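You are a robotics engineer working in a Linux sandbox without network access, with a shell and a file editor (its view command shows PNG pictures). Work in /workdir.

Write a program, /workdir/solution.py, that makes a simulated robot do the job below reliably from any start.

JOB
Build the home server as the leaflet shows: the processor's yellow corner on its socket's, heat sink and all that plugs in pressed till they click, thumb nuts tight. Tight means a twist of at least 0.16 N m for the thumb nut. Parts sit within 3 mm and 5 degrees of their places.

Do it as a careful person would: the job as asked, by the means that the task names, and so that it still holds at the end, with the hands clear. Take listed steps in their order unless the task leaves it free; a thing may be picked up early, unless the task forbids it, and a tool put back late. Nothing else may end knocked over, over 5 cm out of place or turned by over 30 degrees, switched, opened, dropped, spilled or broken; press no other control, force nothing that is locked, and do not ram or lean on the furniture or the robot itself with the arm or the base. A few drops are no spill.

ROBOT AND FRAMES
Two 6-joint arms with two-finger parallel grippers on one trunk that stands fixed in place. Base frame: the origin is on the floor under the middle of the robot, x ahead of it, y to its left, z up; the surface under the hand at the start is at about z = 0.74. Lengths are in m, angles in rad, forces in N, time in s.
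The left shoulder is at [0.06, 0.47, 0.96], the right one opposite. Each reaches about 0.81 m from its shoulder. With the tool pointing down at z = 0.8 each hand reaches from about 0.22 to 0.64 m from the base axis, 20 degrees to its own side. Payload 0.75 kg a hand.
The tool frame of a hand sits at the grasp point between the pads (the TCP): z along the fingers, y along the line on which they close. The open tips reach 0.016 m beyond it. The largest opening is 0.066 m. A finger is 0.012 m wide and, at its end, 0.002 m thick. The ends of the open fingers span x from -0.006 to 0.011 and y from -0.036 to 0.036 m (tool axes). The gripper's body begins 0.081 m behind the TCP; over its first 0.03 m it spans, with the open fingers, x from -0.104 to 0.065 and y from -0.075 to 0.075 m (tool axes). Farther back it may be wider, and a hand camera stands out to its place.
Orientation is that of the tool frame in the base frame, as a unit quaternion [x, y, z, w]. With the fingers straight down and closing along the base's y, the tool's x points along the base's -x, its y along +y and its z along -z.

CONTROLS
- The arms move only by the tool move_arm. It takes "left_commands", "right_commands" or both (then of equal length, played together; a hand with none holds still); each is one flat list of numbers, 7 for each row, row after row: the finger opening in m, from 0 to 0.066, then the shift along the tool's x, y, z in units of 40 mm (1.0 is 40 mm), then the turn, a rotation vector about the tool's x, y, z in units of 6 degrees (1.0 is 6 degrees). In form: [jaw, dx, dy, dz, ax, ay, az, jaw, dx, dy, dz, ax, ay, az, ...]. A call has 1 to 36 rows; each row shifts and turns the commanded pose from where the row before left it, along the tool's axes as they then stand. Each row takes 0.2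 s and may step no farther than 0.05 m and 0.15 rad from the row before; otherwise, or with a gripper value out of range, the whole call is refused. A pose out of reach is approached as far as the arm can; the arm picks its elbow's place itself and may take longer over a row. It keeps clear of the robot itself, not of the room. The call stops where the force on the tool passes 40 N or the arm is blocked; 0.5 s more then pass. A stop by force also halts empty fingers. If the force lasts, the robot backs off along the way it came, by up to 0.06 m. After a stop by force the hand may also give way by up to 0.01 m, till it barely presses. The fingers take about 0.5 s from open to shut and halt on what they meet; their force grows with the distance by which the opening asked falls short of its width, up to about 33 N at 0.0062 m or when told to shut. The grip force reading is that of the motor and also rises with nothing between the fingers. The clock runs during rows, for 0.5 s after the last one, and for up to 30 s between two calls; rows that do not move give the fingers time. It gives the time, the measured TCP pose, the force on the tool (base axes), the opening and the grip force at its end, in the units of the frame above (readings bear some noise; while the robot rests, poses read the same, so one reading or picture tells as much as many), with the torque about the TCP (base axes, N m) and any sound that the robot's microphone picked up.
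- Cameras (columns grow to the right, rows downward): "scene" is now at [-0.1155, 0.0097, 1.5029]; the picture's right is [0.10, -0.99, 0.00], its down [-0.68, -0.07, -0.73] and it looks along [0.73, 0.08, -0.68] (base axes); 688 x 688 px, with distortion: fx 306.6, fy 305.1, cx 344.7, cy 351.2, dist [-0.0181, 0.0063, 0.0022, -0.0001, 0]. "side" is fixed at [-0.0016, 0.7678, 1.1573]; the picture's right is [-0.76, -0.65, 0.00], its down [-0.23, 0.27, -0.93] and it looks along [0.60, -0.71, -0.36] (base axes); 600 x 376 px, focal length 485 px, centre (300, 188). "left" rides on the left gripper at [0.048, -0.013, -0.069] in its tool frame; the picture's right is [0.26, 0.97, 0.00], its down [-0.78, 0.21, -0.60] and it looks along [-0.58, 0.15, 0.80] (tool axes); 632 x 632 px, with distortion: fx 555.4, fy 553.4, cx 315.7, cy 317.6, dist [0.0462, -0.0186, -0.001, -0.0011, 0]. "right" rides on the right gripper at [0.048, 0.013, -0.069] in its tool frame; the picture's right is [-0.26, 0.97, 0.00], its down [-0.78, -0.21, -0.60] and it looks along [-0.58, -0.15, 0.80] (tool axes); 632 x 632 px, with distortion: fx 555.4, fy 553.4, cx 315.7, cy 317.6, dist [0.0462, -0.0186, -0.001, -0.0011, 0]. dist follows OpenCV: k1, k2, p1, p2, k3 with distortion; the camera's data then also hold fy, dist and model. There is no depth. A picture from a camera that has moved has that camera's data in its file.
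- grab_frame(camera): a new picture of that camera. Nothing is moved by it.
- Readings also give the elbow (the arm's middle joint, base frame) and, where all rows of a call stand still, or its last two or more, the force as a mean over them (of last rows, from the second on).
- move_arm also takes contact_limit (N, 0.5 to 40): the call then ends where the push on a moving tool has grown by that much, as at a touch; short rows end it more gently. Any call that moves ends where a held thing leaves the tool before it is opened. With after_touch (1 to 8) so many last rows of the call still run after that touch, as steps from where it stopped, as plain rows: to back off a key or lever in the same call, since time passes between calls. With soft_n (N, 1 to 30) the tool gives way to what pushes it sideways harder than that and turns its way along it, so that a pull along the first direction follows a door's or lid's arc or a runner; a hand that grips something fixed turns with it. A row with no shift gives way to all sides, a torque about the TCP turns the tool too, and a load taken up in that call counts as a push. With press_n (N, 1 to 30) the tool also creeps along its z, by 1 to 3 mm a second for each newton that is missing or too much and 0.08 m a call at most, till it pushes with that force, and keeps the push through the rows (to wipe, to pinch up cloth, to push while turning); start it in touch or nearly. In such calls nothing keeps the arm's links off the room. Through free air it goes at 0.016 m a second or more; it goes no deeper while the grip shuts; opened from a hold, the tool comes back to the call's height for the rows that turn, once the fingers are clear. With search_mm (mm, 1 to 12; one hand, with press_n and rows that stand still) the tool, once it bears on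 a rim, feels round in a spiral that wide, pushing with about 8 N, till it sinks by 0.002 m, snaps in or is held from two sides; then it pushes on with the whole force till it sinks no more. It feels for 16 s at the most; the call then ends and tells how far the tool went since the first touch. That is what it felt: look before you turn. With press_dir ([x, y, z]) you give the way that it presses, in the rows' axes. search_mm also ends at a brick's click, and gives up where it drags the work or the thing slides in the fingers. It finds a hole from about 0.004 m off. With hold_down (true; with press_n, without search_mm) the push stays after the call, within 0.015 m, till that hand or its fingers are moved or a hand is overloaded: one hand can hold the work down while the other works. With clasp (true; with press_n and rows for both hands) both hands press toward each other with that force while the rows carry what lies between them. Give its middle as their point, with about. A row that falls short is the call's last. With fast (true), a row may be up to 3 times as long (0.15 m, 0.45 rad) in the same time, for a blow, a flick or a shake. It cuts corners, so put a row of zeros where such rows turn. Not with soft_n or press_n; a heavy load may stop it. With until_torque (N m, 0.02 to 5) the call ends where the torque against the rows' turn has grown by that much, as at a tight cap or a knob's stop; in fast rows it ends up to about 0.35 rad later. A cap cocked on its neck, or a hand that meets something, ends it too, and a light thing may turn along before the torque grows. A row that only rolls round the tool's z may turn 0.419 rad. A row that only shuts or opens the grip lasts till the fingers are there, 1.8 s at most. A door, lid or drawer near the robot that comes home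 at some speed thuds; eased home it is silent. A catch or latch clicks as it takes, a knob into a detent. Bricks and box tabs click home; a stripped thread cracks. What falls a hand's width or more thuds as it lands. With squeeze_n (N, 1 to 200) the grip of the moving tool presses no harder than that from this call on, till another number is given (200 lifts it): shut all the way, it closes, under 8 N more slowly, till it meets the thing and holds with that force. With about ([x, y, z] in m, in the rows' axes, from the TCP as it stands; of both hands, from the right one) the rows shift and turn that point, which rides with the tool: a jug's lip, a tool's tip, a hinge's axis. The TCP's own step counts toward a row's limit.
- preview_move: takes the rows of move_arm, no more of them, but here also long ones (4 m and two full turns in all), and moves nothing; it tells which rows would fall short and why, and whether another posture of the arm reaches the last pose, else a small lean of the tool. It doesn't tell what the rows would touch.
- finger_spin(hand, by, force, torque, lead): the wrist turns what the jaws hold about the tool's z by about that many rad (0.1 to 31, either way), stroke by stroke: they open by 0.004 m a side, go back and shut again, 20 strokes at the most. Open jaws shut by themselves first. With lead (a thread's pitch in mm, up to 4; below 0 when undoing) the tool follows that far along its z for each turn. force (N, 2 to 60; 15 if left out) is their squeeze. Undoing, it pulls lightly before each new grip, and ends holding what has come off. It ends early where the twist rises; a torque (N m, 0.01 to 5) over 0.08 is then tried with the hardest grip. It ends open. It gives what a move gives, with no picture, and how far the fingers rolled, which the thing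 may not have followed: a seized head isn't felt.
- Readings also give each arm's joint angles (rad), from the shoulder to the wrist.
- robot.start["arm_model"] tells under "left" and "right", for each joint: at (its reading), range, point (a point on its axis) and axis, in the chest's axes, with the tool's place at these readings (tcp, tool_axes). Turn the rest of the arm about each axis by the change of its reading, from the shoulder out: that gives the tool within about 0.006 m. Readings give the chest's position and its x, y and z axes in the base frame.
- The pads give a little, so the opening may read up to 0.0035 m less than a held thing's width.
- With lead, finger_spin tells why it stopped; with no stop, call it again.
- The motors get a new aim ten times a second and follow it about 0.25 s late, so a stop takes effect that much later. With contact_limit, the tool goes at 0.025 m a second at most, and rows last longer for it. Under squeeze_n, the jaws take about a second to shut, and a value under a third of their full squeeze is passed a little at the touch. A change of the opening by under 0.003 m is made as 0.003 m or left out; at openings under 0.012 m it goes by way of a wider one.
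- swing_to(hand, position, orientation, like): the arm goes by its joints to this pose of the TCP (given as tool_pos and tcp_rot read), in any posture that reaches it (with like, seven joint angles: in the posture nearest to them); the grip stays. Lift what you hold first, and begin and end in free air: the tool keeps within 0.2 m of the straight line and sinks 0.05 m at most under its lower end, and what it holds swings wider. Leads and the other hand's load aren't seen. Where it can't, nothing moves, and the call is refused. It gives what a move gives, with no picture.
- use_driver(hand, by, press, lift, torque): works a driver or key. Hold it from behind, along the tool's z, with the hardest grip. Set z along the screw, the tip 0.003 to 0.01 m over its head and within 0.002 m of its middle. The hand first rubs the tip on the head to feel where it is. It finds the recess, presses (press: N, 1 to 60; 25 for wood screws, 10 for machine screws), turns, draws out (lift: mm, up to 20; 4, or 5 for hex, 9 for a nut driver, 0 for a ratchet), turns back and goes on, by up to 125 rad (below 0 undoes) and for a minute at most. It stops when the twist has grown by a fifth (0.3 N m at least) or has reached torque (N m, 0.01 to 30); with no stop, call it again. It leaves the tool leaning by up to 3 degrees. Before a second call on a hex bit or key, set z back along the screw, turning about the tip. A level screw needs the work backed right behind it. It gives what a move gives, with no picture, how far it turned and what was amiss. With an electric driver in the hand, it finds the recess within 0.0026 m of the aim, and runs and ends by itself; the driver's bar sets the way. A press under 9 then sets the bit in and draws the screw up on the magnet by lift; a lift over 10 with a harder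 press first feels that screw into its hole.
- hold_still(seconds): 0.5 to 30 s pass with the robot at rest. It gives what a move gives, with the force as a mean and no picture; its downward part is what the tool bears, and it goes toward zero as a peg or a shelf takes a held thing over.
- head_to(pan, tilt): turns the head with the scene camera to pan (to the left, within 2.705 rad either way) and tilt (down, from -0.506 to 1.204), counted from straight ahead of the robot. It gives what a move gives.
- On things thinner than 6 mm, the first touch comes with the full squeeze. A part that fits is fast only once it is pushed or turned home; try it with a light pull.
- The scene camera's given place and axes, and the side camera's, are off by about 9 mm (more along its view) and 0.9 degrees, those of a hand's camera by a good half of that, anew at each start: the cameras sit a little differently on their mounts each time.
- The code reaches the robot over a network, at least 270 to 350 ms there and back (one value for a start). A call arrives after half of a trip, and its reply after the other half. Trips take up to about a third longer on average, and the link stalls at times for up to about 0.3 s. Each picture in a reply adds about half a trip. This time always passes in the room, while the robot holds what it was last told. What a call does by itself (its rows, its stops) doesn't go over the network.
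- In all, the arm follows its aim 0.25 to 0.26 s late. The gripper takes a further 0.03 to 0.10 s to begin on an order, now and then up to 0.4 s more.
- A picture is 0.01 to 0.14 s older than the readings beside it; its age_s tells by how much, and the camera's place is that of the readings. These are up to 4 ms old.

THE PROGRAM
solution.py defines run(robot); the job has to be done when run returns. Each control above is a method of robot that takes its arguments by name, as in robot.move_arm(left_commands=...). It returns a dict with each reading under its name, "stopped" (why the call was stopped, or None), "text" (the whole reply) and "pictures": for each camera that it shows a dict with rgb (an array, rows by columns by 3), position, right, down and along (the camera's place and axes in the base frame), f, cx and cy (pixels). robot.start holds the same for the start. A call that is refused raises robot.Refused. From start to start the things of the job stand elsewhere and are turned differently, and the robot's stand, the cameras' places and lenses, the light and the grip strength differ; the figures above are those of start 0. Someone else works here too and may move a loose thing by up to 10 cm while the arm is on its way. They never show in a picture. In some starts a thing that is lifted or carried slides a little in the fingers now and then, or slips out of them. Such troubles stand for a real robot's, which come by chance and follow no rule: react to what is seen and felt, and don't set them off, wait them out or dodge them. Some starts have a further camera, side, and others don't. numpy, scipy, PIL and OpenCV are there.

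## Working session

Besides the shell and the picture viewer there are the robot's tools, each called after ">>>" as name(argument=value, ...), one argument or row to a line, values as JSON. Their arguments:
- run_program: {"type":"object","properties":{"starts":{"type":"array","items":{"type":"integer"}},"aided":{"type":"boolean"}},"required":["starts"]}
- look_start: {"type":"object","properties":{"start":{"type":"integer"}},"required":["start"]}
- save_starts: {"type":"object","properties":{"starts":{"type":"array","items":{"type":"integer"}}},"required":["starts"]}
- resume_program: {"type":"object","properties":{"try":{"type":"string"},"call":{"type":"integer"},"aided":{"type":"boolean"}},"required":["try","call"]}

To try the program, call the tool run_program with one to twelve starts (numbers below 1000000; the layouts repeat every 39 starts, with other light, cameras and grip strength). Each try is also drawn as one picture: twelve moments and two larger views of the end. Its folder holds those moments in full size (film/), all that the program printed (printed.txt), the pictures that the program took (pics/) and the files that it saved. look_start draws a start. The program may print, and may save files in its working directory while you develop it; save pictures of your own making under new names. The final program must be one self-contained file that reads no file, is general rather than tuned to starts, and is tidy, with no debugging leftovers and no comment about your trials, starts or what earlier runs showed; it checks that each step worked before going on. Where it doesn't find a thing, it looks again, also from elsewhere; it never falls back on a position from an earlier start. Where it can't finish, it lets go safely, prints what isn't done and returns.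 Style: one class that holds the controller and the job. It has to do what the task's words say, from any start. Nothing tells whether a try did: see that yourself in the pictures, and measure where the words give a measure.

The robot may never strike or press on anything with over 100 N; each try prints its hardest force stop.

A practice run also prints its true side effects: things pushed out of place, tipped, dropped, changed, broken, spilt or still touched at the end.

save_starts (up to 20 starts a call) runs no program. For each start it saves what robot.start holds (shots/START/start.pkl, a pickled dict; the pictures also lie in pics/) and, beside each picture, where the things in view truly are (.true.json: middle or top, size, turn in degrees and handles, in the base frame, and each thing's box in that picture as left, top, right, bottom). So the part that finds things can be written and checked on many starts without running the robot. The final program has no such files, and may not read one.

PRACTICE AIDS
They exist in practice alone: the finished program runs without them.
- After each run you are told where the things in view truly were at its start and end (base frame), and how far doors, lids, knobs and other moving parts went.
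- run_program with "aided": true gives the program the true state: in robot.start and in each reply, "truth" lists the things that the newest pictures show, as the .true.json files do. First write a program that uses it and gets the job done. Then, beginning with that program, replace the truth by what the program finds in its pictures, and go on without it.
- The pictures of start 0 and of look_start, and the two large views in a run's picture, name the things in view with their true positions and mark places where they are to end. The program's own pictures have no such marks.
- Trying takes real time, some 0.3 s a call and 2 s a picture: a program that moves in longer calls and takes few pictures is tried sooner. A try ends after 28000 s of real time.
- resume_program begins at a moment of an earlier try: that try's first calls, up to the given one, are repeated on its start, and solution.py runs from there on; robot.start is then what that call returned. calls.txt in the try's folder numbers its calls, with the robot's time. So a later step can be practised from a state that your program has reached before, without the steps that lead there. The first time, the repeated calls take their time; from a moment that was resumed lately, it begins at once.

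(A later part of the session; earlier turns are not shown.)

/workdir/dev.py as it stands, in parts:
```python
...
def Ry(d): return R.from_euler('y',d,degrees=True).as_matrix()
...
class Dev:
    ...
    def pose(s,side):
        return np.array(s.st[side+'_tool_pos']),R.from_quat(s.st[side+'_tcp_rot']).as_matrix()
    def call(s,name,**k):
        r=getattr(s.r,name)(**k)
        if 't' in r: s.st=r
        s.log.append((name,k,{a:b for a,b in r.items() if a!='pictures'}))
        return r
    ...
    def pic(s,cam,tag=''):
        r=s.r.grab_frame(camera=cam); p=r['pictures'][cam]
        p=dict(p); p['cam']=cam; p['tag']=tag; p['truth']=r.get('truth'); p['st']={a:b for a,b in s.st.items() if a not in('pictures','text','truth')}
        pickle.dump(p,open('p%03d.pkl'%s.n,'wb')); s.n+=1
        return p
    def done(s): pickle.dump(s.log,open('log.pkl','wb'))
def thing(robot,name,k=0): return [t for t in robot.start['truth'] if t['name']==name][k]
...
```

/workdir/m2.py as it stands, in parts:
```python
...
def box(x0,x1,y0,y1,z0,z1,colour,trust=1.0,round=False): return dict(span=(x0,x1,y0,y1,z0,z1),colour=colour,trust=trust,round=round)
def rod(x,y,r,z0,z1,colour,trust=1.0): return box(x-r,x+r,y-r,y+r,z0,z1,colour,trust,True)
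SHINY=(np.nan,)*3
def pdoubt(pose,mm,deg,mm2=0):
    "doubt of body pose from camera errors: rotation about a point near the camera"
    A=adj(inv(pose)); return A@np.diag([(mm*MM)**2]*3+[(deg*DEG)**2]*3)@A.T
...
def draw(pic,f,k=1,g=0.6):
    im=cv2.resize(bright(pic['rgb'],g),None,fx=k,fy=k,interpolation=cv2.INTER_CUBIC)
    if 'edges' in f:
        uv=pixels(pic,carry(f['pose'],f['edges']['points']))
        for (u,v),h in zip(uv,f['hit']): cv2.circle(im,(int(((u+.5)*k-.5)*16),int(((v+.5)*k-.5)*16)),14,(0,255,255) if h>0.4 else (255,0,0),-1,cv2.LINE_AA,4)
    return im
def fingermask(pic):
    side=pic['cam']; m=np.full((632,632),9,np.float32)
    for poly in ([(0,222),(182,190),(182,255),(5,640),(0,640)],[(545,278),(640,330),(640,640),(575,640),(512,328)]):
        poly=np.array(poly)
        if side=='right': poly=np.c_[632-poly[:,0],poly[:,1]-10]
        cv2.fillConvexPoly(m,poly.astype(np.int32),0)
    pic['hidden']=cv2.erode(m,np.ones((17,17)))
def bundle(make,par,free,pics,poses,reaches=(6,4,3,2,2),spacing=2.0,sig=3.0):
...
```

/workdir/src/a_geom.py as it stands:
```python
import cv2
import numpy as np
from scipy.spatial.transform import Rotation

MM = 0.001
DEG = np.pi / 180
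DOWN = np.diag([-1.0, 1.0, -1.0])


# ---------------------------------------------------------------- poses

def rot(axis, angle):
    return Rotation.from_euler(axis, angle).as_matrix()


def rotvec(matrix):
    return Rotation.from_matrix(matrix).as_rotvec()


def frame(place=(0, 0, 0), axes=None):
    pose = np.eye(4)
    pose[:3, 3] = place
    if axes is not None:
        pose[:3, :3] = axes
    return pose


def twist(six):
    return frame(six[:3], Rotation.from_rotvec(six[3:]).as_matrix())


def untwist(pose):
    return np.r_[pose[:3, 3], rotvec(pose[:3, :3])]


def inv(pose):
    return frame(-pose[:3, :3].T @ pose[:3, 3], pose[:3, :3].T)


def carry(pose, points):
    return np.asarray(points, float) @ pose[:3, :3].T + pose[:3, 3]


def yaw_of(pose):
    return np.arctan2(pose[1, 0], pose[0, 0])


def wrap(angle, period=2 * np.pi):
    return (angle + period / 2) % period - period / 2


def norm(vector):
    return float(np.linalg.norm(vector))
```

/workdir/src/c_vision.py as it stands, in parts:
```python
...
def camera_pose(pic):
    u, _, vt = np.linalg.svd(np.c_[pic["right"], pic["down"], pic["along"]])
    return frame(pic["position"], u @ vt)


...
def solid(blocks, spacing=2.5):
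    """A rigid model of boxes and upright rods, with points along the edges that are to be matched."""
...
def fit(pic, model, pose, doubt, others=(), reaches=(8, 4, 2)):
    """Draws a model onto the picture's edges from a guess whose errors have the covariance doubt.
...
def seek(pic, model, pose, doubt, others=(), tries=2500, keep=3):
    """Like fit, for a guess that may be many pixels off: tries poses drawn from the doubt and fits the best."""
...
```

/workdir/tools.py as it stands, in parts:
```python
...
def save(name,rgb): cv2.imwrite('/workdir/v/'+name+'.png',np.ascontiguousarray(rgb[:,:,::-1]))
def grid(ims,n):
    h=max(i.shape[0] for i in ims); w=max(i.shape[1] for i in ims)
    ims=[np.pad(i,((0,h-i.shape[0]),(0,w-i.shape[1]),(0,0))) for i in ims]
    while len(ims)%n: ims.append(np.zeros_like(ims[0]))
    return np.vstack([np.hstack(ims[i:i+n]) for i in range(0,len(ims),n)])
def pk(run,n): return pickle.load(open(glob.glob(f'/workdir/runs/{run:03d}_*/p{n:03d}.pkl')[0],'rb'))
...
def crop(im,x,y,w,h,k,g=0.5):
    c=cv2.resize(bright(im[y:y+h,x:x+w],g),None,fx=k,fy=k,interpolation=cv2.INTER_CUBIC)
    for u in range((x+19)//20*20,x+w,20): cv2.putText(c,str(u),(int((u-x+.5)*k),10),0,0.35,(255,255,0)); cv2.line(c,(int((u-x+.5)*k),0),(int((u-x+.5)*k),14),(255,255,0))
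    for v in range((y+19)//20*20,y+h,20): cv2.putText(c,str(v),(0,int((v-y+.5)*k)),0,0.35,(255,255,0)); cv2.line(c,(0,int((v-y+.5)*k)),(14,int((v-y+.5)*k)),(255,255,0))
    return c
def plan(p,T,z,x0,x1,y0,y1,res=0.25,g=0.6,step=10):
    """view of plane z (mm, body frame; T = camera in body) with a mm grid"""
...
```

View /workdir/v/m.png

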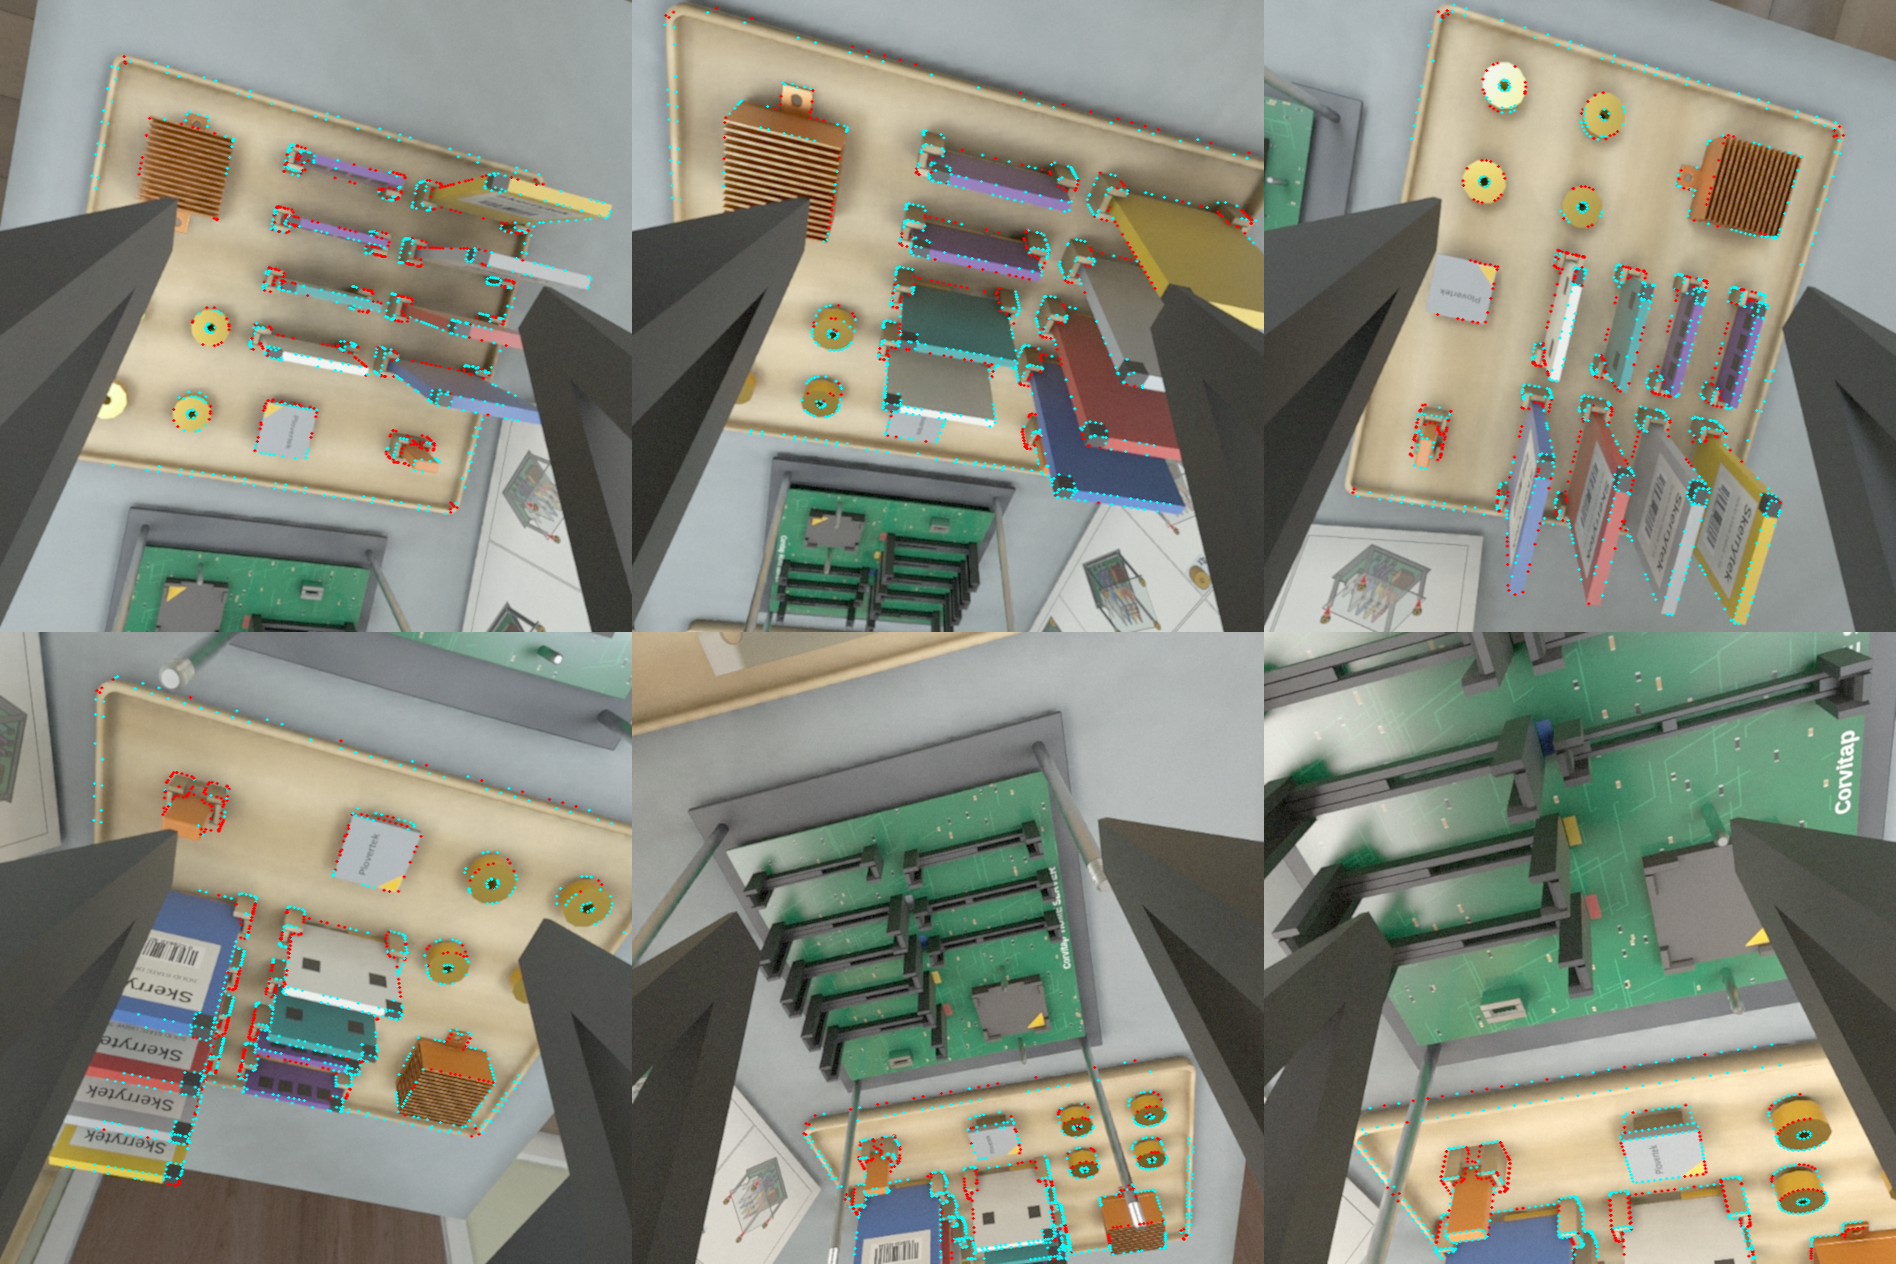

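```bash
cd /workdir && cat > m5.py <<'EOF'
from m2 import *
WOOD=(190,165,115); GLASS=(140,135,108)
par=dict(tx=130,ty=150,tz=12,tw=3.5,tcx=0,tcy=40,cz=22,hx=102,hy=82,hr=4,gx=30,gy=6,gz=44,ry=45,rx=95,rw=5,tr=7,tty=148,t0=-90,t1=-30,t2=30,t3=90,bore=3.5,gcx=0,gcy=0,rcy=0)
def make(p):
    g=type('o',(),p)
    B=[box(g.tcx-g.tx+2,g.tcx+g.tx-2,g.tcy-g.ty+2,g.tcy+g.ty-2,0,4,WOOD,0)]
    for s in(-1,1):
        B.append(box(g.tcx+s*g.tx,g.tcx+s*(g.tx-g.tw),g.tcy-g.ty+6,g.tcy+g.ty-6,0,g.tz,WOOD,0.5))
        B.append(box(g.tcx-g.tx+6,g.tcx+g.tx-6,g.tcy+s*g.ty,g.tcy+s*(g.ty-g.tw),0,g.tz,WOOD,0.5))
        for u in(-1,1): B.append(rod(s*g.hx,u*g.hy,g.hr,g.cz-1,g.cz+0.05,WOOD))
        B.append(box(-g.rx,g.rx,g.rcy+s*g.ry-g.rw,g.rcy+s*g.ry+g.rw,18,18.01,WOOD,0))
    B.append(box(-115,115,-95,95,g.cz-0.3,g.cz,GLASS))
    B.append(box(g.gcx-g.gx,g.gcx+g.gx,g.gcy-g.gy,g.gcy+g.gy,g.cz,g.gz,SHINY))
    for x in (g.t0,g.t1,g.t2,g.t3):
        B.append(rod(x,g.tty,g.tr,4,122,(60,60,62))); B.append(rod(x,g.tty,g.bore,121,122.05,(10,10,10)))
    return B
if __name__=='__main__':
    Tc=frame([0.357,-0.302,0.74],rot('z',-90*DEG))
    pics=[pk(4,i) for i in range(7,13)]+[pk(6,22)]
    M=solid(make(par)); poses=[]; use=[]
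    for p in pics:
        fingermask(p); T=inv(camera_pose(p))@Tc
        f=seek(p,M,T,pdoubt(T,8,2)); print(round(f['share'],2),round(f['count']),np.round(untwist(T@inv(f['pose']))/([MM]*3+[DEG]*3),1))
        if f['share']>0.2: poses.append(f['pose']); use.append(p)
    par,poses=bundle(make,par,[k for k in par if k[0]!='r'],use,poses,(14,12,10,8,8,6,6,4,4,3,2,2))
    M=solid(make(par)); fs=[fit(p,M,T,pdoubt(T,8,2)) for p,T in zip(use,poses)]
    print([round(f['share'],2) for f in fs])
    save('m',grid([draw(use[i],fs[i],g=0.9) for i in (0,2,5)]+[plan(use[0],inv(fs[0]['pose']),18,-140,140,-130,150,0.45,0.9,20)],2))
EOF
python3 m5.py
python3 -c "
from tools import *
a=pk(4,19)['rgb']; b=pk(4,25)['rgb']; c=pk(4,22)['rgb']; d=pk(6,5)['rgb']; e=pk(4,8)['rgb']; f=pk(4,11)['rgb']
save('m2',grid([crop(a,80,70,150,120,4,.8),crop(b,130,120,150,120,4,.8),crop(c,400,120,150,120,4,.8),crop(d,140,500,150,120,4,.8),crop(d,310,470,150,120,4,.8),crop(f,420,20,150,120,4,.9)],3))
"
```

```text
0.8 637 [ 3.4 -3.6 -5.4  0.3  1.4 -0.5]
0.73 657 [ 4.7 -0.9 -5.2  0.6  1.2 -0.4]
0.75 404 [ 3.9 -1.2 -5.   0.3  1.4 -0.3]
0.72 284 [ 3.5 -4.6 -5.2  0.2  1.4 -0.5]
0.8 330 [ 4.1 -3.7 -5.5  0.2  1.2 -0.3]
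0.71 438 [ 2.8  0.5 -3.1  0.5  1.4 -0.2]
0.76 401 [ 3.1 -3.9 -5.5  0.2  1.4 -0.4]
tx=129.81(0.05), ty=149.39(0.05), tz=11.79(0.10), tw=3.46(0.04), tcx=-0.05(0.03), tcy=40.23(0.05), cz=21.20(0.06), hx=101.47(0.04), hy=81.48(0.04), hr=2.99(0.03), gx=33.74(0.04), gy=6.39(0.02), gz=43.59(0.10), tr=7.14(0.01), tty=147.33(0.05), t0=-89.69(0.05), t1=-29.96(0.04), t2=29.80(0.04), t3=89.49(0.04), bore=3.25(0.03), gcx=-0.17(0.05), gcy=-0.05(0.04)
rms 0.35588066933883233 found 0.8369876225638323
[0.85, 0.83, 0.76, 0.78, 0.84, 0.8, 0.85]
```

View /workdir/v/m.png

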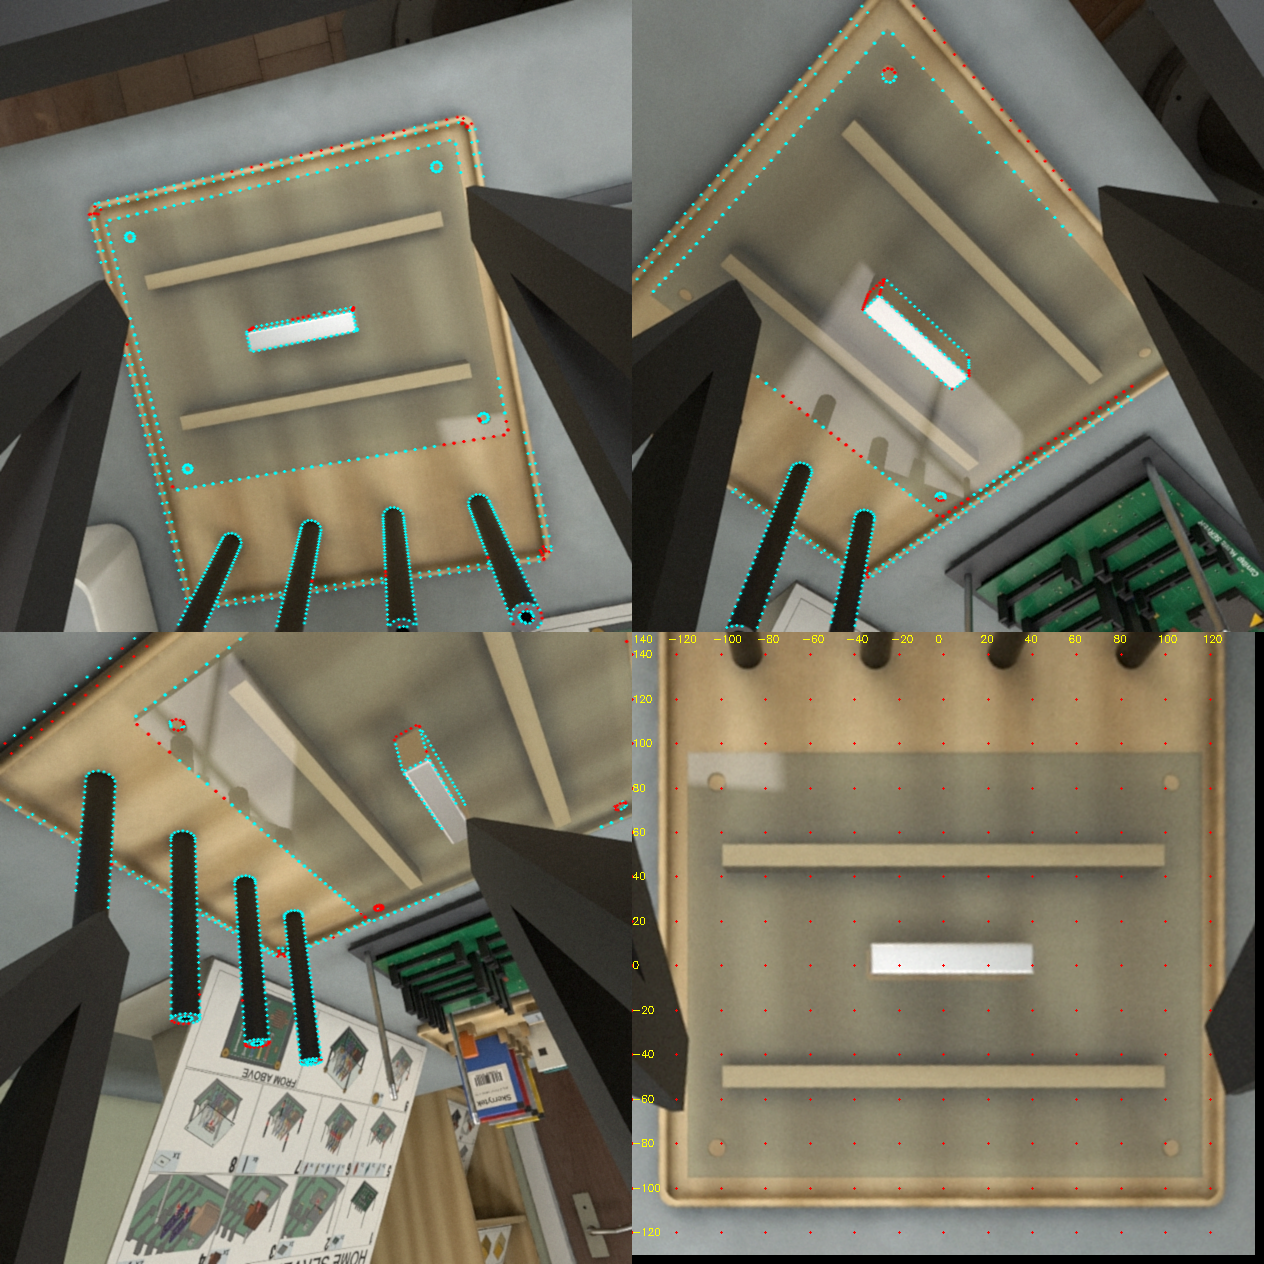

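View /workdir/v/m2.png

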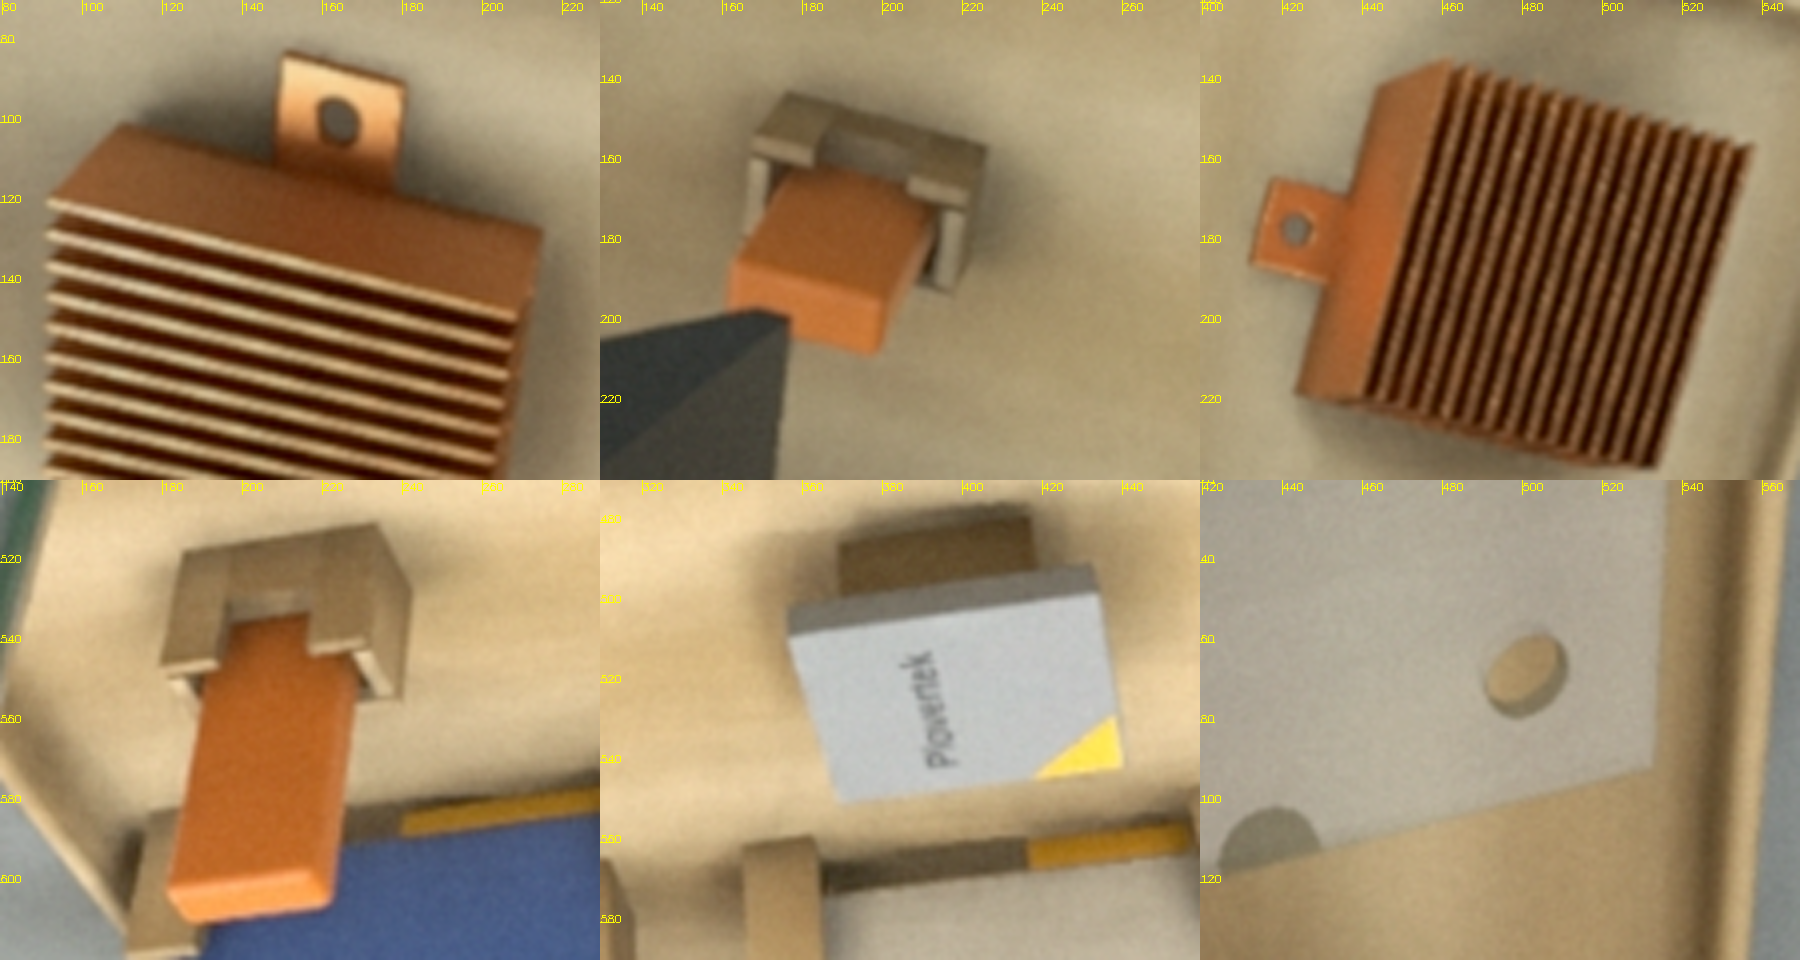

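```bash
cd /workdir && cat >> dev.py <<'EOF'
class Dev2(Dev):
    """tracks the commanded pose"""
    def __init__(s,robot):
        super().__init__(robot); s.cmd={k:s.pose(k) for k in('left','right')}
    def path(s,side,pts,jaw=None,quiet=False,step=0.04,**k):
        if jaw is not None: s.jaw[side]=jaw
        rows=[]
        for p,Rm in pts:
            rows+=s.rows(side,p,Rm,s.jaw[side],step,s.cmd[side]); s.cmd[side]=(np.array(p,float),Rm)
        r=s.call('move_arm',**{side+'_commands':rows},**k)
        s.log[-1]+=(dict(s.cmd),)
        if not quiet: s.show(side)
        return r
    def show(s,side,tag=''):
        q,Q=s.pose(side); p,Rm=s.cmd[side]; r=s.st
        print(tag,'t',r['t'],'cmd',np.round(p*1000,1),'at',np.round(q*1000,1),'err',np.round((q-p)*1000,1),np.round(np.degrees(R.from_matrix(Q@Rm.T).as_rotvec()),1),'F',r[side+'_force'],r['stopped'] or '')
EOF
cat > solution.py <<'EOF'
import sys; sys.path.insert(0,'/workdir')
from dev import *
np.set_printoptions(suppress=True,linewidth=200)
def run(robot):
    d=Dev2(robot); t0=time.time()
    c=np.array(thing(robot,'server chassis')['centre']); c[2]=0.74
    d.path('right',[([0.35,-0.35,1.05],D)])
    P=c+[-0.04,0.03,0.17]; Rm=Ry(-10)@D
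    d.path('left',[(P+[0,0,0.1],Rm)])
    d.path('left',[(P,Rm)])
    for i in range(5): d.call('hold_still',seconds=1.0); d.show('left','hold')
    d.pic('left','rest')
    for ax in range(3):
        p=P.copy()
        for k in [1]*5+[-1]*10+[1]*5:
            p=p.copy(); p[ax]+=k*0.001
            d.path('left',[(p,Rm)]); d.pic('left','step%d'%ax)
    print('dither')
    rng=np.random.default_rng(0)
    for amp in (0.012,0.006,0):
      for i in range(4):
        p=P+rng.uniform(-0.03,0.03,3)*[1,1,0.3]
        pts=[(p,Rm)]
        for j in range(8):
            a=amp*(1-j/8); pts.append((p+a*(-1)**j*np.array([0.7,0.7,1]),Rm))
        d.path('left',pts+[(p,Rm)]); d.pic('left','dither')
    print(time.time()-t0)
    d.done()
EOF
```

```text
(no output)
```

>>> run_program(
  starts=[35],
  aided=true,
)

```text
start 35: the program ran to its end; ended at 160 s after 153 calls; force stops 0; side effects: none; picture: runs/007_start35/film.png
truly, at the start (base frame, m): server chassis middle [0.404, -0.019, 0.81], turned -89.0 degrees; processor middle [0.4, 0.17, 0.758], turned -90.0 degrees; spacer tube middle [0.505, -0.212, 0.803], turned -90.0 degrees; spacer tube middle [0.505, -0.272, 0.803], turned -90.0 degrees; spacer tube middle [0.505, -0.332, 0.803], turned -90.0 degrees; spacer tube middle [0.506, -0.392, 0.803], turned -90.0 degrees; clear cover middle [0.357, -0.302, 0.771], turned -90.0 degrees; heat sink middle [0.3, 0.325, 0.759], turned -90.0 degrees; memory module middle [0.4, 0.35, 0.762], turned -90.0 degrees; memory module middle [0.4, 0.31, 0.762], turned -90.0 degrees; boot stick middle [0.495, 0.17, 0.765], turned -90.0 degrees; network card middle [0.4, 0.27, 0.775], turned -90.0 degrees; controller card middle [0.4, 0.23, 0.777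], turned -90.0 degrees; red drive middle [0.495, 0.27, 0.797], turned -90.0 degrees; yellow drive middle [0.495, 0.35, 0.797], turned -90.0 degrees; blue drive middle [0.495, 0.23, 0.797], turned -90.0 degrees
truly, at the end (base frame, m): server chassis middle [0.404, -0.019, 0.81], turned -89.0 degrees; processor middle [0.4, 0.17, 0.758], turned -90.0 degrees; spacer tube middle [0.505, -0.212, 0.803], turned -90.0 degrees; spacer tube middle [0.505, -0.272, 0.803], turned -90.0 degrees; spacer tube middle [0.505, -0.332, 0.803], turned -90.0 degrees; spacer tube middle [0.506, -0.392, 0.803], turned -90.0 degrees; clear cover middle [0.357, -0.302, 0.771], turned -90.0 degrees; heat sink middle [0.3, 0.325, 0.759], turned -90.0 degrees; memory module middle [0.4, 0.35, 0.762], turned -90.0 degrees; memory module middle [0.4, 0.31, 0.762], turned -90.0 degrees; boot stick middle [0.495, 0.17, 0.765], turned -90.0 degrees; network card middle [0.4, 0.27, 0.775], turned -90.0 degrees; controller card middle [0.4, 0.23, 0.777], turned -90.0 degrees; red drive middle [0.495, 0.27, 0.797], turned -90.0 degrees; yellow drive middle [0.495, 0.35, 0.797], turned -90.0 degrees; blue drive middle [0.495, 0.23, 0.797], turned -90.0 degrees
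. 909.] at [365.9  12.4 902.2] err [ 1.9  1.4 -6.8] [ 1.1 -0.2  0.1] F [4.5, -7.9, 1.1] 
 t 103.2 cmd [364.  11. 908.] at [365.7  12.9 900.9] err [ 1.7  1.9 -7.1] [ 1.2 -0.2 -0. ] F [5.5, -8.8, 0.7] 
 t 104.8 cmd [364.  11. 907.] at [365.6  13.  900.8] err [ 1.6  2.  -6.2] [ 1.2 -0.2 -0. ] F [2.6, -4.3, 0.7] 
 t 106.6 cmd [364.  11. 906.] at [365.8  12.5 900.5] err [ 1.8  1.5 -5.5] [ 1.  -0.3 -0. ] F [4.3, -7.8, 1.7] 
 t 108.3 cmd [364.  11. 905.] at [365.4  12.6 899.5] err [ 1.4  1.6 -5.5] [ 1.  -0.3 -0. ] F [4.8, -6.9, 2.5] 
 t 110.1 cmd [364.  11. 906.] at [365.3  12.8 899.3] err [ 1.3  1.8 -6.7] [ 1.  -0.3 -0. ] F [3.7, -6.4, 0.6] 
 t 111.8 cmd [364.  11. 907.] at [365.4  13.1 899.2] err [ 1.4  2.1 -7.8] [ 1.2 -0.2 -0. ] F [2.9, -3.7, -0.6] 
 t 113.4 cmd [364.  11. 908.] at [365.4  13.2 899.3] err [ 1.4  2.2 -8.7] [ 1.2 -0.2 -0. ] F [1.9, -4.3, -1.2] 
 t 115.1 cmd [364.  11. 909.] at [365.   14.  899.3] err [ 1.   3.  -9.7] [ 1.4 -0.1  0. ] F [-0.9, -0.1, -1.9] 
 t 116.7 cmd [364.  11. 910.] at [364.4  14.7 899.9] err [  0.4   3.7 -10.1] [1.6 0.  0. ] F [-3.2, 3.7, -2.8] 
dither
 t 120.2 cmd [372.2  -2.8 901.7] at [374.3  -0.1 897.2] err [ 2.1  2.7 -4.5] [ 1.  -0.3 -0. ] F [-3.1, 3.6, 1.1] 
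 t 123.8 cmd [335.   29.8 917.4] at [337.3  31.3 910.1] err [ 2.3  1.5 -7.3] [ 1.2 -0.2 -0. ] F [3.8, -6.8, 0.1] 
 t 127.3 cmd [370.4  24.8 910.8] at [371.6  28.  906.6] err [ 1.2  3.2 -4.2] [ 1.  -0.3 -0. ] F [-3.9, 8.0, -0.4] 
 t 130.8 cmd [390.1  30.  901. ] at [391.8  33.2 897.1] err [ 1.7  3.2 -3.9] [ 1.1 -0.2  0.1] F [-4.2, 6.7, -0.2] 
 t 134.4 cmd [385.4 -17.  914.1] at [388.1 -14.4 911.1] err [ 2.7  2.6 -3. ] [ 1.  -0.3 -0. ] F [-8.9, 15.2, -2.0] 
 t 138.1 cmd [344.5  32.8 910.7] at [347.4  34.5 901.4] err [ 2.9  1.7 -9.3] [ 1.4 -0.1  0.1] F [5.9, -10.6, 0.0] 
 t 141.6 cmd [352.    6.4 901.5] at [354.    9.  898.9] err [ 2.   2.6 -2.6] [ 1.  -0.4 -0. ] F [-6.5, 13.3, -0.9] 
 t 145.0 cmd [341.5  21.2 912.6] at [343.9  22.7 902.9] err [ 2.4  1.5 -9.7] [ 1.5 -0.1  0. ] F [0.2, -1.6, -1.0] 
 t 148.4 cmd [370.9   4.  918.9] at [372.4   6.2 916.2] err [ 1.5  2.2 -2.7] [ 1.  -0.4  0.3] F [-8.4, 13.8, -2.1] 
 t 151.8 cmd [392.9  22.1 912.7] at [396.4  23.2 906.3] err [ 3.5  1.1 -6.4] [ 1.1 -0.3  0.4] F [5.4, -9.0, 0.2] 
 t 155.3 cmd [375.3   4.3 903.4] at [376.    5.9 901.1] err [ 0.7  1.6 -2.3] [ 0.8 -0.3 -0.4] F [-7.9, 13.6, -1.4] 
 t 158.8 cmd [377.3  12.5 906.6] at [378.   12.6 892.9] err [  0.7   0.1 -13.7] [1.7 0.2 0.1] F [8.7, -15.6, -1.6] 
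93.23555064201355
```

```bash
cd /workdir && cat runs/007_start35/printed.txt | cut -c1-170
```

```text
 t 2.3 cmd [ 350. -350. 1050.] at [ 350.5 -348.4 1048.3] err [ 0.5  1.6 -1.7] [ 0.5  0.5 -0.1] F [8.4, 3.1, 3.0] 
 t 5.2 cmd [ 364.   11. 1010.] at [ 363.8   13.2 1006.3] err [-0.2  2.2 -3.7] [ 1.  -0.2 -0.4] F [-8.8, 14.0, -5.1] 
 t 6.7 cmd [364.  11. 910.] at [365.2  10.5 910.7] err [ 1.2 -0.5  0.7] [ 0.5 -0.4 -0.4] F [0.6, -1.7, 3.0] 
hold t 8.6 cmd [364.  11. 910.] at [365.1  11.1 909.2] err [ 1.1  0.1 -0.8] [ 0.6 -0.4 -0.4] F [0.8, -2.4, 3.3] 
hold t 10.4 cmd [364.  11. 910.] at [365.1  11.3 908.8] err [ 1.1  0.3 -1.2] [ 0.6 -0.4 -0.4] F [0.8, -0.5, 3.5] 
hold t 12.3 cmd [364.  11. 910.] at [365.3  11.5 908.6] err [ 1.3  0.5 -1.4] [ 0.7 -0.4 -0.4] F [1.1, -0.8, 2.0] 
hold t 14.2 cmd [364.  11. 910.] at [365.3  11.7 908.3] err [ 1.3  0.7 -1.7] [ 0.7 -0.4 -0.4] F [0.4, -0.7, 1.8] 
hold t 16.0 cmd [364.  11. 910.] at [365.1  11.7 907.9] err [ 1.1  0.7 -2.1] [ 0.7 -0.4 -0.4] F [-0.3, -0.2, 2.2] 
 t 17.7 cmd [365.  11. 910.] at [365.2  11.7 907.6] err [ 0.2  0.7 -2.4] [ 0.7 -0.4 -0.4] F [-0.9, 0.5, 2.5] 
 t 19.4 cmd [366.  11. 910.] at [366.   12.1 907.3] err [-0.   1.1 -2.7] [ 0.8 -0.4 -0.3] F [-5.6, 8.9, 0.2] 
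 t 21.1 cmd [367.  11. 910.] at [366.   12.  906.6] err [-1.   1.  -3.4] [ 0.9 -0.3 -0.3] F [-7.5, 13.0, -1.8] 
 t 22.7 cmd [368.  11. 910.] at [367.4  12.2 907.2] err [-0.6  1.2 -2.8] [ 0.9 -0.3 -0. ] F [-8.3, 13.1, -1.7] 
 t 24.6 cmd [369.  11. 910.] at [368.2  12.7 906.5] err [-0.8  1.7 -3.5] [ 0.9 -0.3  0.1] F [-8.2, 12.7, -1.0] 
 t 26.2 cmd [368.  11. 910.] at [368.4  12.6 906.6] err [ 0.4  1.6 -3.4] [ 0.9 -0.3  0.1] F [-4.8, 5.9, -0.1] 
 t 27.9 cmd [367.  11. 910.] at [368.5  12.6 906.5] err [ 1.5  1.6 -3.5] [ 0.9 -0.3  0.1] F [-0.2, 1.3, 2.0] 
 t 29.6 cmd [366.  11. 910.] at [368.6  12.5 906.4] err [ 2.6  1.5 -3.6] [ 0.8 -0.4  0.1] F [3.5, -4.9, 2.0] 
 t 31.3 cmd [365.  11. 910.] at [368.5  12.7 906. ] err [ 3.5  1.7 -4. ] [ 0.9 -0.3  0.1] F [4.2, -6.4, 2.2] 
 t 32.9 cmd [364.  11. 910.] at [368.3  12.7 905.9] err [ 4.3  1.7 -4.1] [ 0.9 -0.3 -0. ] F [4.2, -6.2, 2.3] 
 t 34.6 cmd [363.  11. 910.] at [367.   13.7 903. ] err [ 4.   2.7 -7. ] [ 1.2 -0.2 -0. ] F [4.9, -8.0, 1.2] 
 t 36.2 cmd [362.  11. 910.] at [365.9  14.5 900.9] err [ 3.9  3.5 -9.1] [1.4 0.  0. ] F [7.7, -10.2, 0.5] 
 t 37.9 cmd [361.  11. 910.] at [365.5  14.2 900.8] err [ 4.5  3.2 -9.2] [1.4 0.  0. ] F [7.4, -9.9, 1.1] 
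 t 39.5 cmd [360.  11. 910.] at [363.6  14.2 899.5] err [  3.6   3.2 -10.5] [1.5 0.  0. ] F [7.4, -11.9, 1.7] 
 t 41.2 cmd [359.  11. 910.] at [363.1  14.2 899.3] err [  4.1   3.2 -10.7] [1.5 0.  0. ] F [9.0, -12.6, 0.4] 
 t 42.8 cmd [360.  11. 910.] at [363.   14.  899.4] err [  3.    3.  -10.6] [1.5 0.  0. ] F [4.7, -8.4, -0.2] 
 t 44.4 cmd [361.  11. 910.] at [362.9  14.  899.5] err [  1.9   3.  -10.5] [1.5 0.  0. ] F [2.2, -3.1, -1.5] 
 t 46.3 cmd [362.  11. 910.] at [362.8  14.  899.8] err [  0.8   3.  -10.2] [1.5 0.  0. ] F [-1.4, 2.1, -2.4] 
 t 48.0 cmd [363.  11. 910.] at [362.8  14.  900.4] err [-0.2  3.  -9.6] [1.5 0.  0. ] F [-3.8, 5.7, -1.7] 
 t 49.8 cmd [364.  11. 910.] at [363.   13.9 900.7] err [-1.   2.9 -9.3] [1.4 0.  0. ] F [-3.3, 5.6, -3.0] 
 t 51.4 cmd [364.  12. 910.] at [363.2  13.7 900.7] err [-0.8  1.7 -9.3] [1.4 0.  0. ] F [-0.3, -1.5, -2.1] 
 t 53.1 cmd [364.  13. 910.] at [364.   14.  900.9] err [-0.   1.  -9.1] [ 1.4 -0.1  0.1] F [3.6, -7.4, -0.4] 
 t 54.8 cmd [364.  14. 910.] at [364.   14.8 899.3] err [ -0.    0.8 -10.7] [1.4 0.  0. ] F [5.8, -13.0, 0.1] 
 t 56.5 cmd [364.  15. 910.] at [363.9  16.1 897.7] err [ -0.1   1.1 -12.3] [1.6 0.1 0. ] F [8.2, -15.2, -0.6] 
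 t 58.1 cmd [364.  16. 910.] at [363.9  16.4 896.9] err [ -0.1   0.4 -13.1] [1.6 0.1 0. ] F [8.2, -14.5, -1.1] 
 t 59.9 cmd [364.  15. 910.] at [363.5  17.3 896.1] err [ -0.5   2.3 -13.9] [1.7 0.2 0. ] F [3.1, -7.1, -3.1] 
 t 61.6 cmd [364.  14. 910.] at [364.   17.2 897.2] err [ -0.    3.2 -12.8] [1.7 0.1 0.1] F [-2.8, 4.5, -4.1] 
 t 63.2 cmd [364.  13. 910.] at [364.1  17.1 897.7] err [  0.1   4.1 -12.3] [1.7 0.1 0.1] F [-1.4, 2.8, -4.3] 
 t 64.9 cmd [364.  12. 910.] at [364.8  15.9 900.7] err [ 0.8  3.9 -9.3] [1.5 0.  0.1] F [-5.2, 7.0, -2.1] 
 t 66.5 cmd [364.  11. 910.] at [365.   15.5 902.3] err [ 1.   4.5 -7.7] [ 1.4 -0.1  0.1] F [-4.6, 8.3, -1.4] 
 t 68.2 cmd [364.  10. 910.] at [365.6  14.4 904. ] err [ 1.6  4.4 -6. ] [ 1.1 -0.2  0.2] F [-6.7, 10.1, -2.2] 
 t 69.8 cmd [364.   9. 910.] at [366.6  12.7 906.8] err [ 2.6  3.7 -3.2] [ 0.9 -0.4  0.2] F [-7.5, 14.0, -0.4] 
 t 71.5 cmd [364.   8. 910.] at [366.7  12.4 906.8] err [ 2.7  4.4 -3.2] [ 0.9 -0.4  0.2] F [-5.1, 11.4, -0.2] 
 t 73.1 cmd [364.   7. 910.] at [367.2  11.5 906.3] err [ 3.2  4.5 -3.7] [ 0.9 -0.4  0.2] F [-6.6, 13.8, -1.6] 
 t 74.9 cmd [364.   6. 910.] at [367.4  10.8 906.6] err [ 3.4  4.8 -3.4] [ 1.  -0.4  0.3] F [-7.1, 13.8, -2.3] 
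 t 76.5 cmd [364.   7. 910.] at [367.3  10.5 906.6] err [ 3.3  3.5 -3.4] [ 0.9 -0.4  0.2] F [-2.0, 2.4, 1.2] 
 t 78.1 cmd [364.   8. 910.] at [367.3  10.2 906.3] err [ 3.3  2.2 -3.7] [ 0.9 -0.4  0.2] F [3.1, -5.7, 2.5] 
 t 79.9 cmd [364.   9. 910.] at [366.9  10.8 905.3] err [ 2.9  1.8 -4.7] [ 0.9 -0.4  0.2] F [2.9, -7.4, 2.4] 
 t 81.7 cmd [364.  10. 910.] at [366.7  11.2 903.9] err [ 2.7  1.2 -6.1] [ 1.1 -0.3  0.2] F [4.3, -7.9, 1.3] 
 t 83.4 cmd [364.  11. 910.] at [365.8  12.2 902.2] err [ 1.8  1.2 -7.8] [ 1.1 -0.2  0.1] F [5.6, -10.0, 0.4] 
 t 85.0 cmd [364.  11. 911.] at [365.7  12.4 902.1] err [ 1.7  1.4 -8.9] [ 1.3 -0.2  0.1] F [5.9, -9.0, 0.3] 
 t 86.8 cmd [364.  11. 912.] at [365.6  12.5 902.1] err [ 1.6  1.5 -9.9] [ 1.4 -0.1  0.1] F [4.7, -8.2, -1.6] 
 t 88.4 cmd [364.  11. 913.] at [365.6  12.6 902.2] err [  1.6   1.6 -10.8] [ 1.4 -0.1  0.1] F [5.7, -7.6, -0.8] 
 t 90.1 cmd [364.  11. 914.] at [365.4  12.9 902.3] err [  1.4   1.9 -11.7] [ 1.4 -0.1  0.1] F [6.2, -9.9, -1.0] 
 t 91.7 cmd [364.  11. 915.] at [365.1  14.  902.3] err [  1.1   3.  -12.7] [1.6 0.  0.1] F [1.9, -3.7, -3.0] 
 t 93.3 cmd [364.  11. 914.] at [365.1  13.9 902.6] err [  1.1   2.9 -11.4] [1.6 0.  0.1] F [-0.4, 0.1, -2.7] 
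 t 95.0 cmd [364.  11. 913.] at [365.3  13.5 902.7] err [  1.3   2.5 -10.3] [1.5 0.  0.1] F [5.0, -8.4, -0.4] 
 t 96.6 cmd [364.  11. 912.] at [365.4  13.3 902.9] err [ 1.4  2.3 -9.1] [ 1.4 -0.1  0.1] F [3.3, -7.0, -1.2] 
 t 98.3 cmd [364.  11. 911.] at [365.8  12.8 902.4] err [ 1.8  1.8 -8.6] [ 1.3 -0.2  0.1] F [5.4, -10.1, 1.9] 
 t 100.0 cmd [364.  11. 910.] at [365.7  12.9 902.3] err [ 1.7  1.9 -7.7] [ 1.3 -0.2  0.1] F [6.5, -10.2, 1.1] 
 t 101.5 cmd [364.  11. 909.] at [365.9  12.4 902.2] err [ 1.9  1.4 -6.8] [ 1.1 -0.2  0.1] F [4.5, -7.9, 1.1] 
 t 103.2 cmd [364.  11. 908.] at [365.7  12.9 900.9] err [ 1.7  1.9 -7.1] [ 1.2 -0.2 -0. ] F [5.5, -8.8, 0.7] 
 t 104.8 cmd [364.  11. 907.] at [365.6  13.  900.8] err [ 1.6  2.  -6.2] [ 1.2 -0.2 -0. ] F [2.6, -4.3, 0.7] 
 t 106.6 cmd [364.  11. 906.] at [365.8  12.5 900.5] err [ 1.8  1.5 -5.5] [ 1.  -0.3 -0. ] F [4.3, -7.8, 1.7] 
 t 108.3 cmd [364.  11. 905.] at [365.4  12.6 899.5] err [ 1.4  1.6 -5.5] [ 1.  -0.3 -0. ] F [4.8, -6.9, 2.5] 
 t 110.1 cmd [364.  11. 906.] at [365.3  12.8 899.3] err [ 1.3  1.8 -6.7] [ 1.  -0.3 -0. ] F [3.7, -6.4, 0.6] 
 t 111.8 cmd [364.  11. 907.] at [365.4  13.1 899.2] err [ 1.4  2.1 -7.8] [ 1.2 -0.2 -0. ] F [2.9, -3.7, -0.6] 
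 t 113.4 cmd [364.  11. 908.] at [365.4  13.2 899.3] err [ 1.4  2.2 -8.7] [ 1.2 -0.2 -0. ] F [1.9, -4.3, -1.2] 
 t 115.1 cmd [364.  11. 909.] at [365.   14.  899.3] err [ 1.   3.  -9.7] [ 1.4 -0.1  0. ] F [-0.9, -0.1, -1.9] 
 t 116.7 cmd [364.  11. 910.] at [364.4  14.7 899.9] err [  0.4   3.7 -10.1] [1.6 0.  0. ] F [-3.2, 3.7, -2.8] 
dither
 t 120.2 cmd [372.2  -2.8 901.7] at [374.3  -0.1 897.2] err [ 2.1  2.7 -4.5] [ 1.  -0.3 -0. ] F [-3.1, 3.6, 1.1] 
 t 123.8 cmd [335.   29.8 917.4] at [337.3  31.3 910.1] err [ 2.3  1.5 -7.3] [ 1.2 -0.2 -0. ] F [3.8, -6.8, 0.1] 
 t 127.3 cmd [370.4  24.8 910.8] at [371.6  28.  906.6] err [ 1.2  3.2 -4.2] [ 1.  -0.3 -0. ] F [-3.9, 8.0, -0.4] 
 t 130.8 cmd [390.1  30.  901. ] at [391.8  33.2 897.1] err [ 1.7  3.2 -3.9] [ 1.1 -0.2  0.1] F [-4.2, 6.7, -0.2] 
 t 134.4 cmd [385.4 -17.  914.1] at [388.1 -14.4 911.1] err [ 2.7  2.6 -3. ] [ 1.  -0.3 -0. ] F [-8.9, 15.2, -2.0] 
 t 138.1 cmd [344.5  32.8 910.7] at [347.4  34.5 901.4] err [ 2.9  1.7 -9.3] [ 1.4 -0.1  0.1] F [5.9, -10.6, 0.0] 
 t 141.6 cmd [352.    6.4 901.5] at [354.    9.  898.9] err [ 2.   2.6 -2.6] [ 1.  -0.4 -0. ] F [-6.5, 13.3, -0.9] 
 t 145.0 cmd [341.5  21.2 912.6] at [343.9  22.7 902.9] err [ 2.4  1.5 -9.7] [ 1.5 -0.1  0. ] F [0.2, -1.6, -1.0] 
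 t 148.4 cmd [370.9   4.  918.9] at [372.4   6.2 916.2] err [ 1.5  2.2 -2.7] [ 1.  -0.4  0.3] F [-8.4, 13.8, -2.1] 
 t 151.8 cmd [392.9  22.1 912.7] at [396.4  23.2 906.3] err [ 3.5  1.1 -6.4] [ 1.1 -0.3  0.4] F [5.4, -9.0, 0.2] 
 t 155.3 cmd [375.3   4.3 903.4] at [376.    5.9 901.1] err [ 0.7  1.6 -2.3] [ 0.8 -0.3 -0.4] F [-7.9, 13.6, -1.4] 
 t 158.8 cmd [377.3  12.5 906.6] at [378.   12.6 892.9] err [  0.7   0.1 -13.7] [1.7 0.2 0.1] F [8.7, -15.6, -1.6] 
93.23555064201355
```

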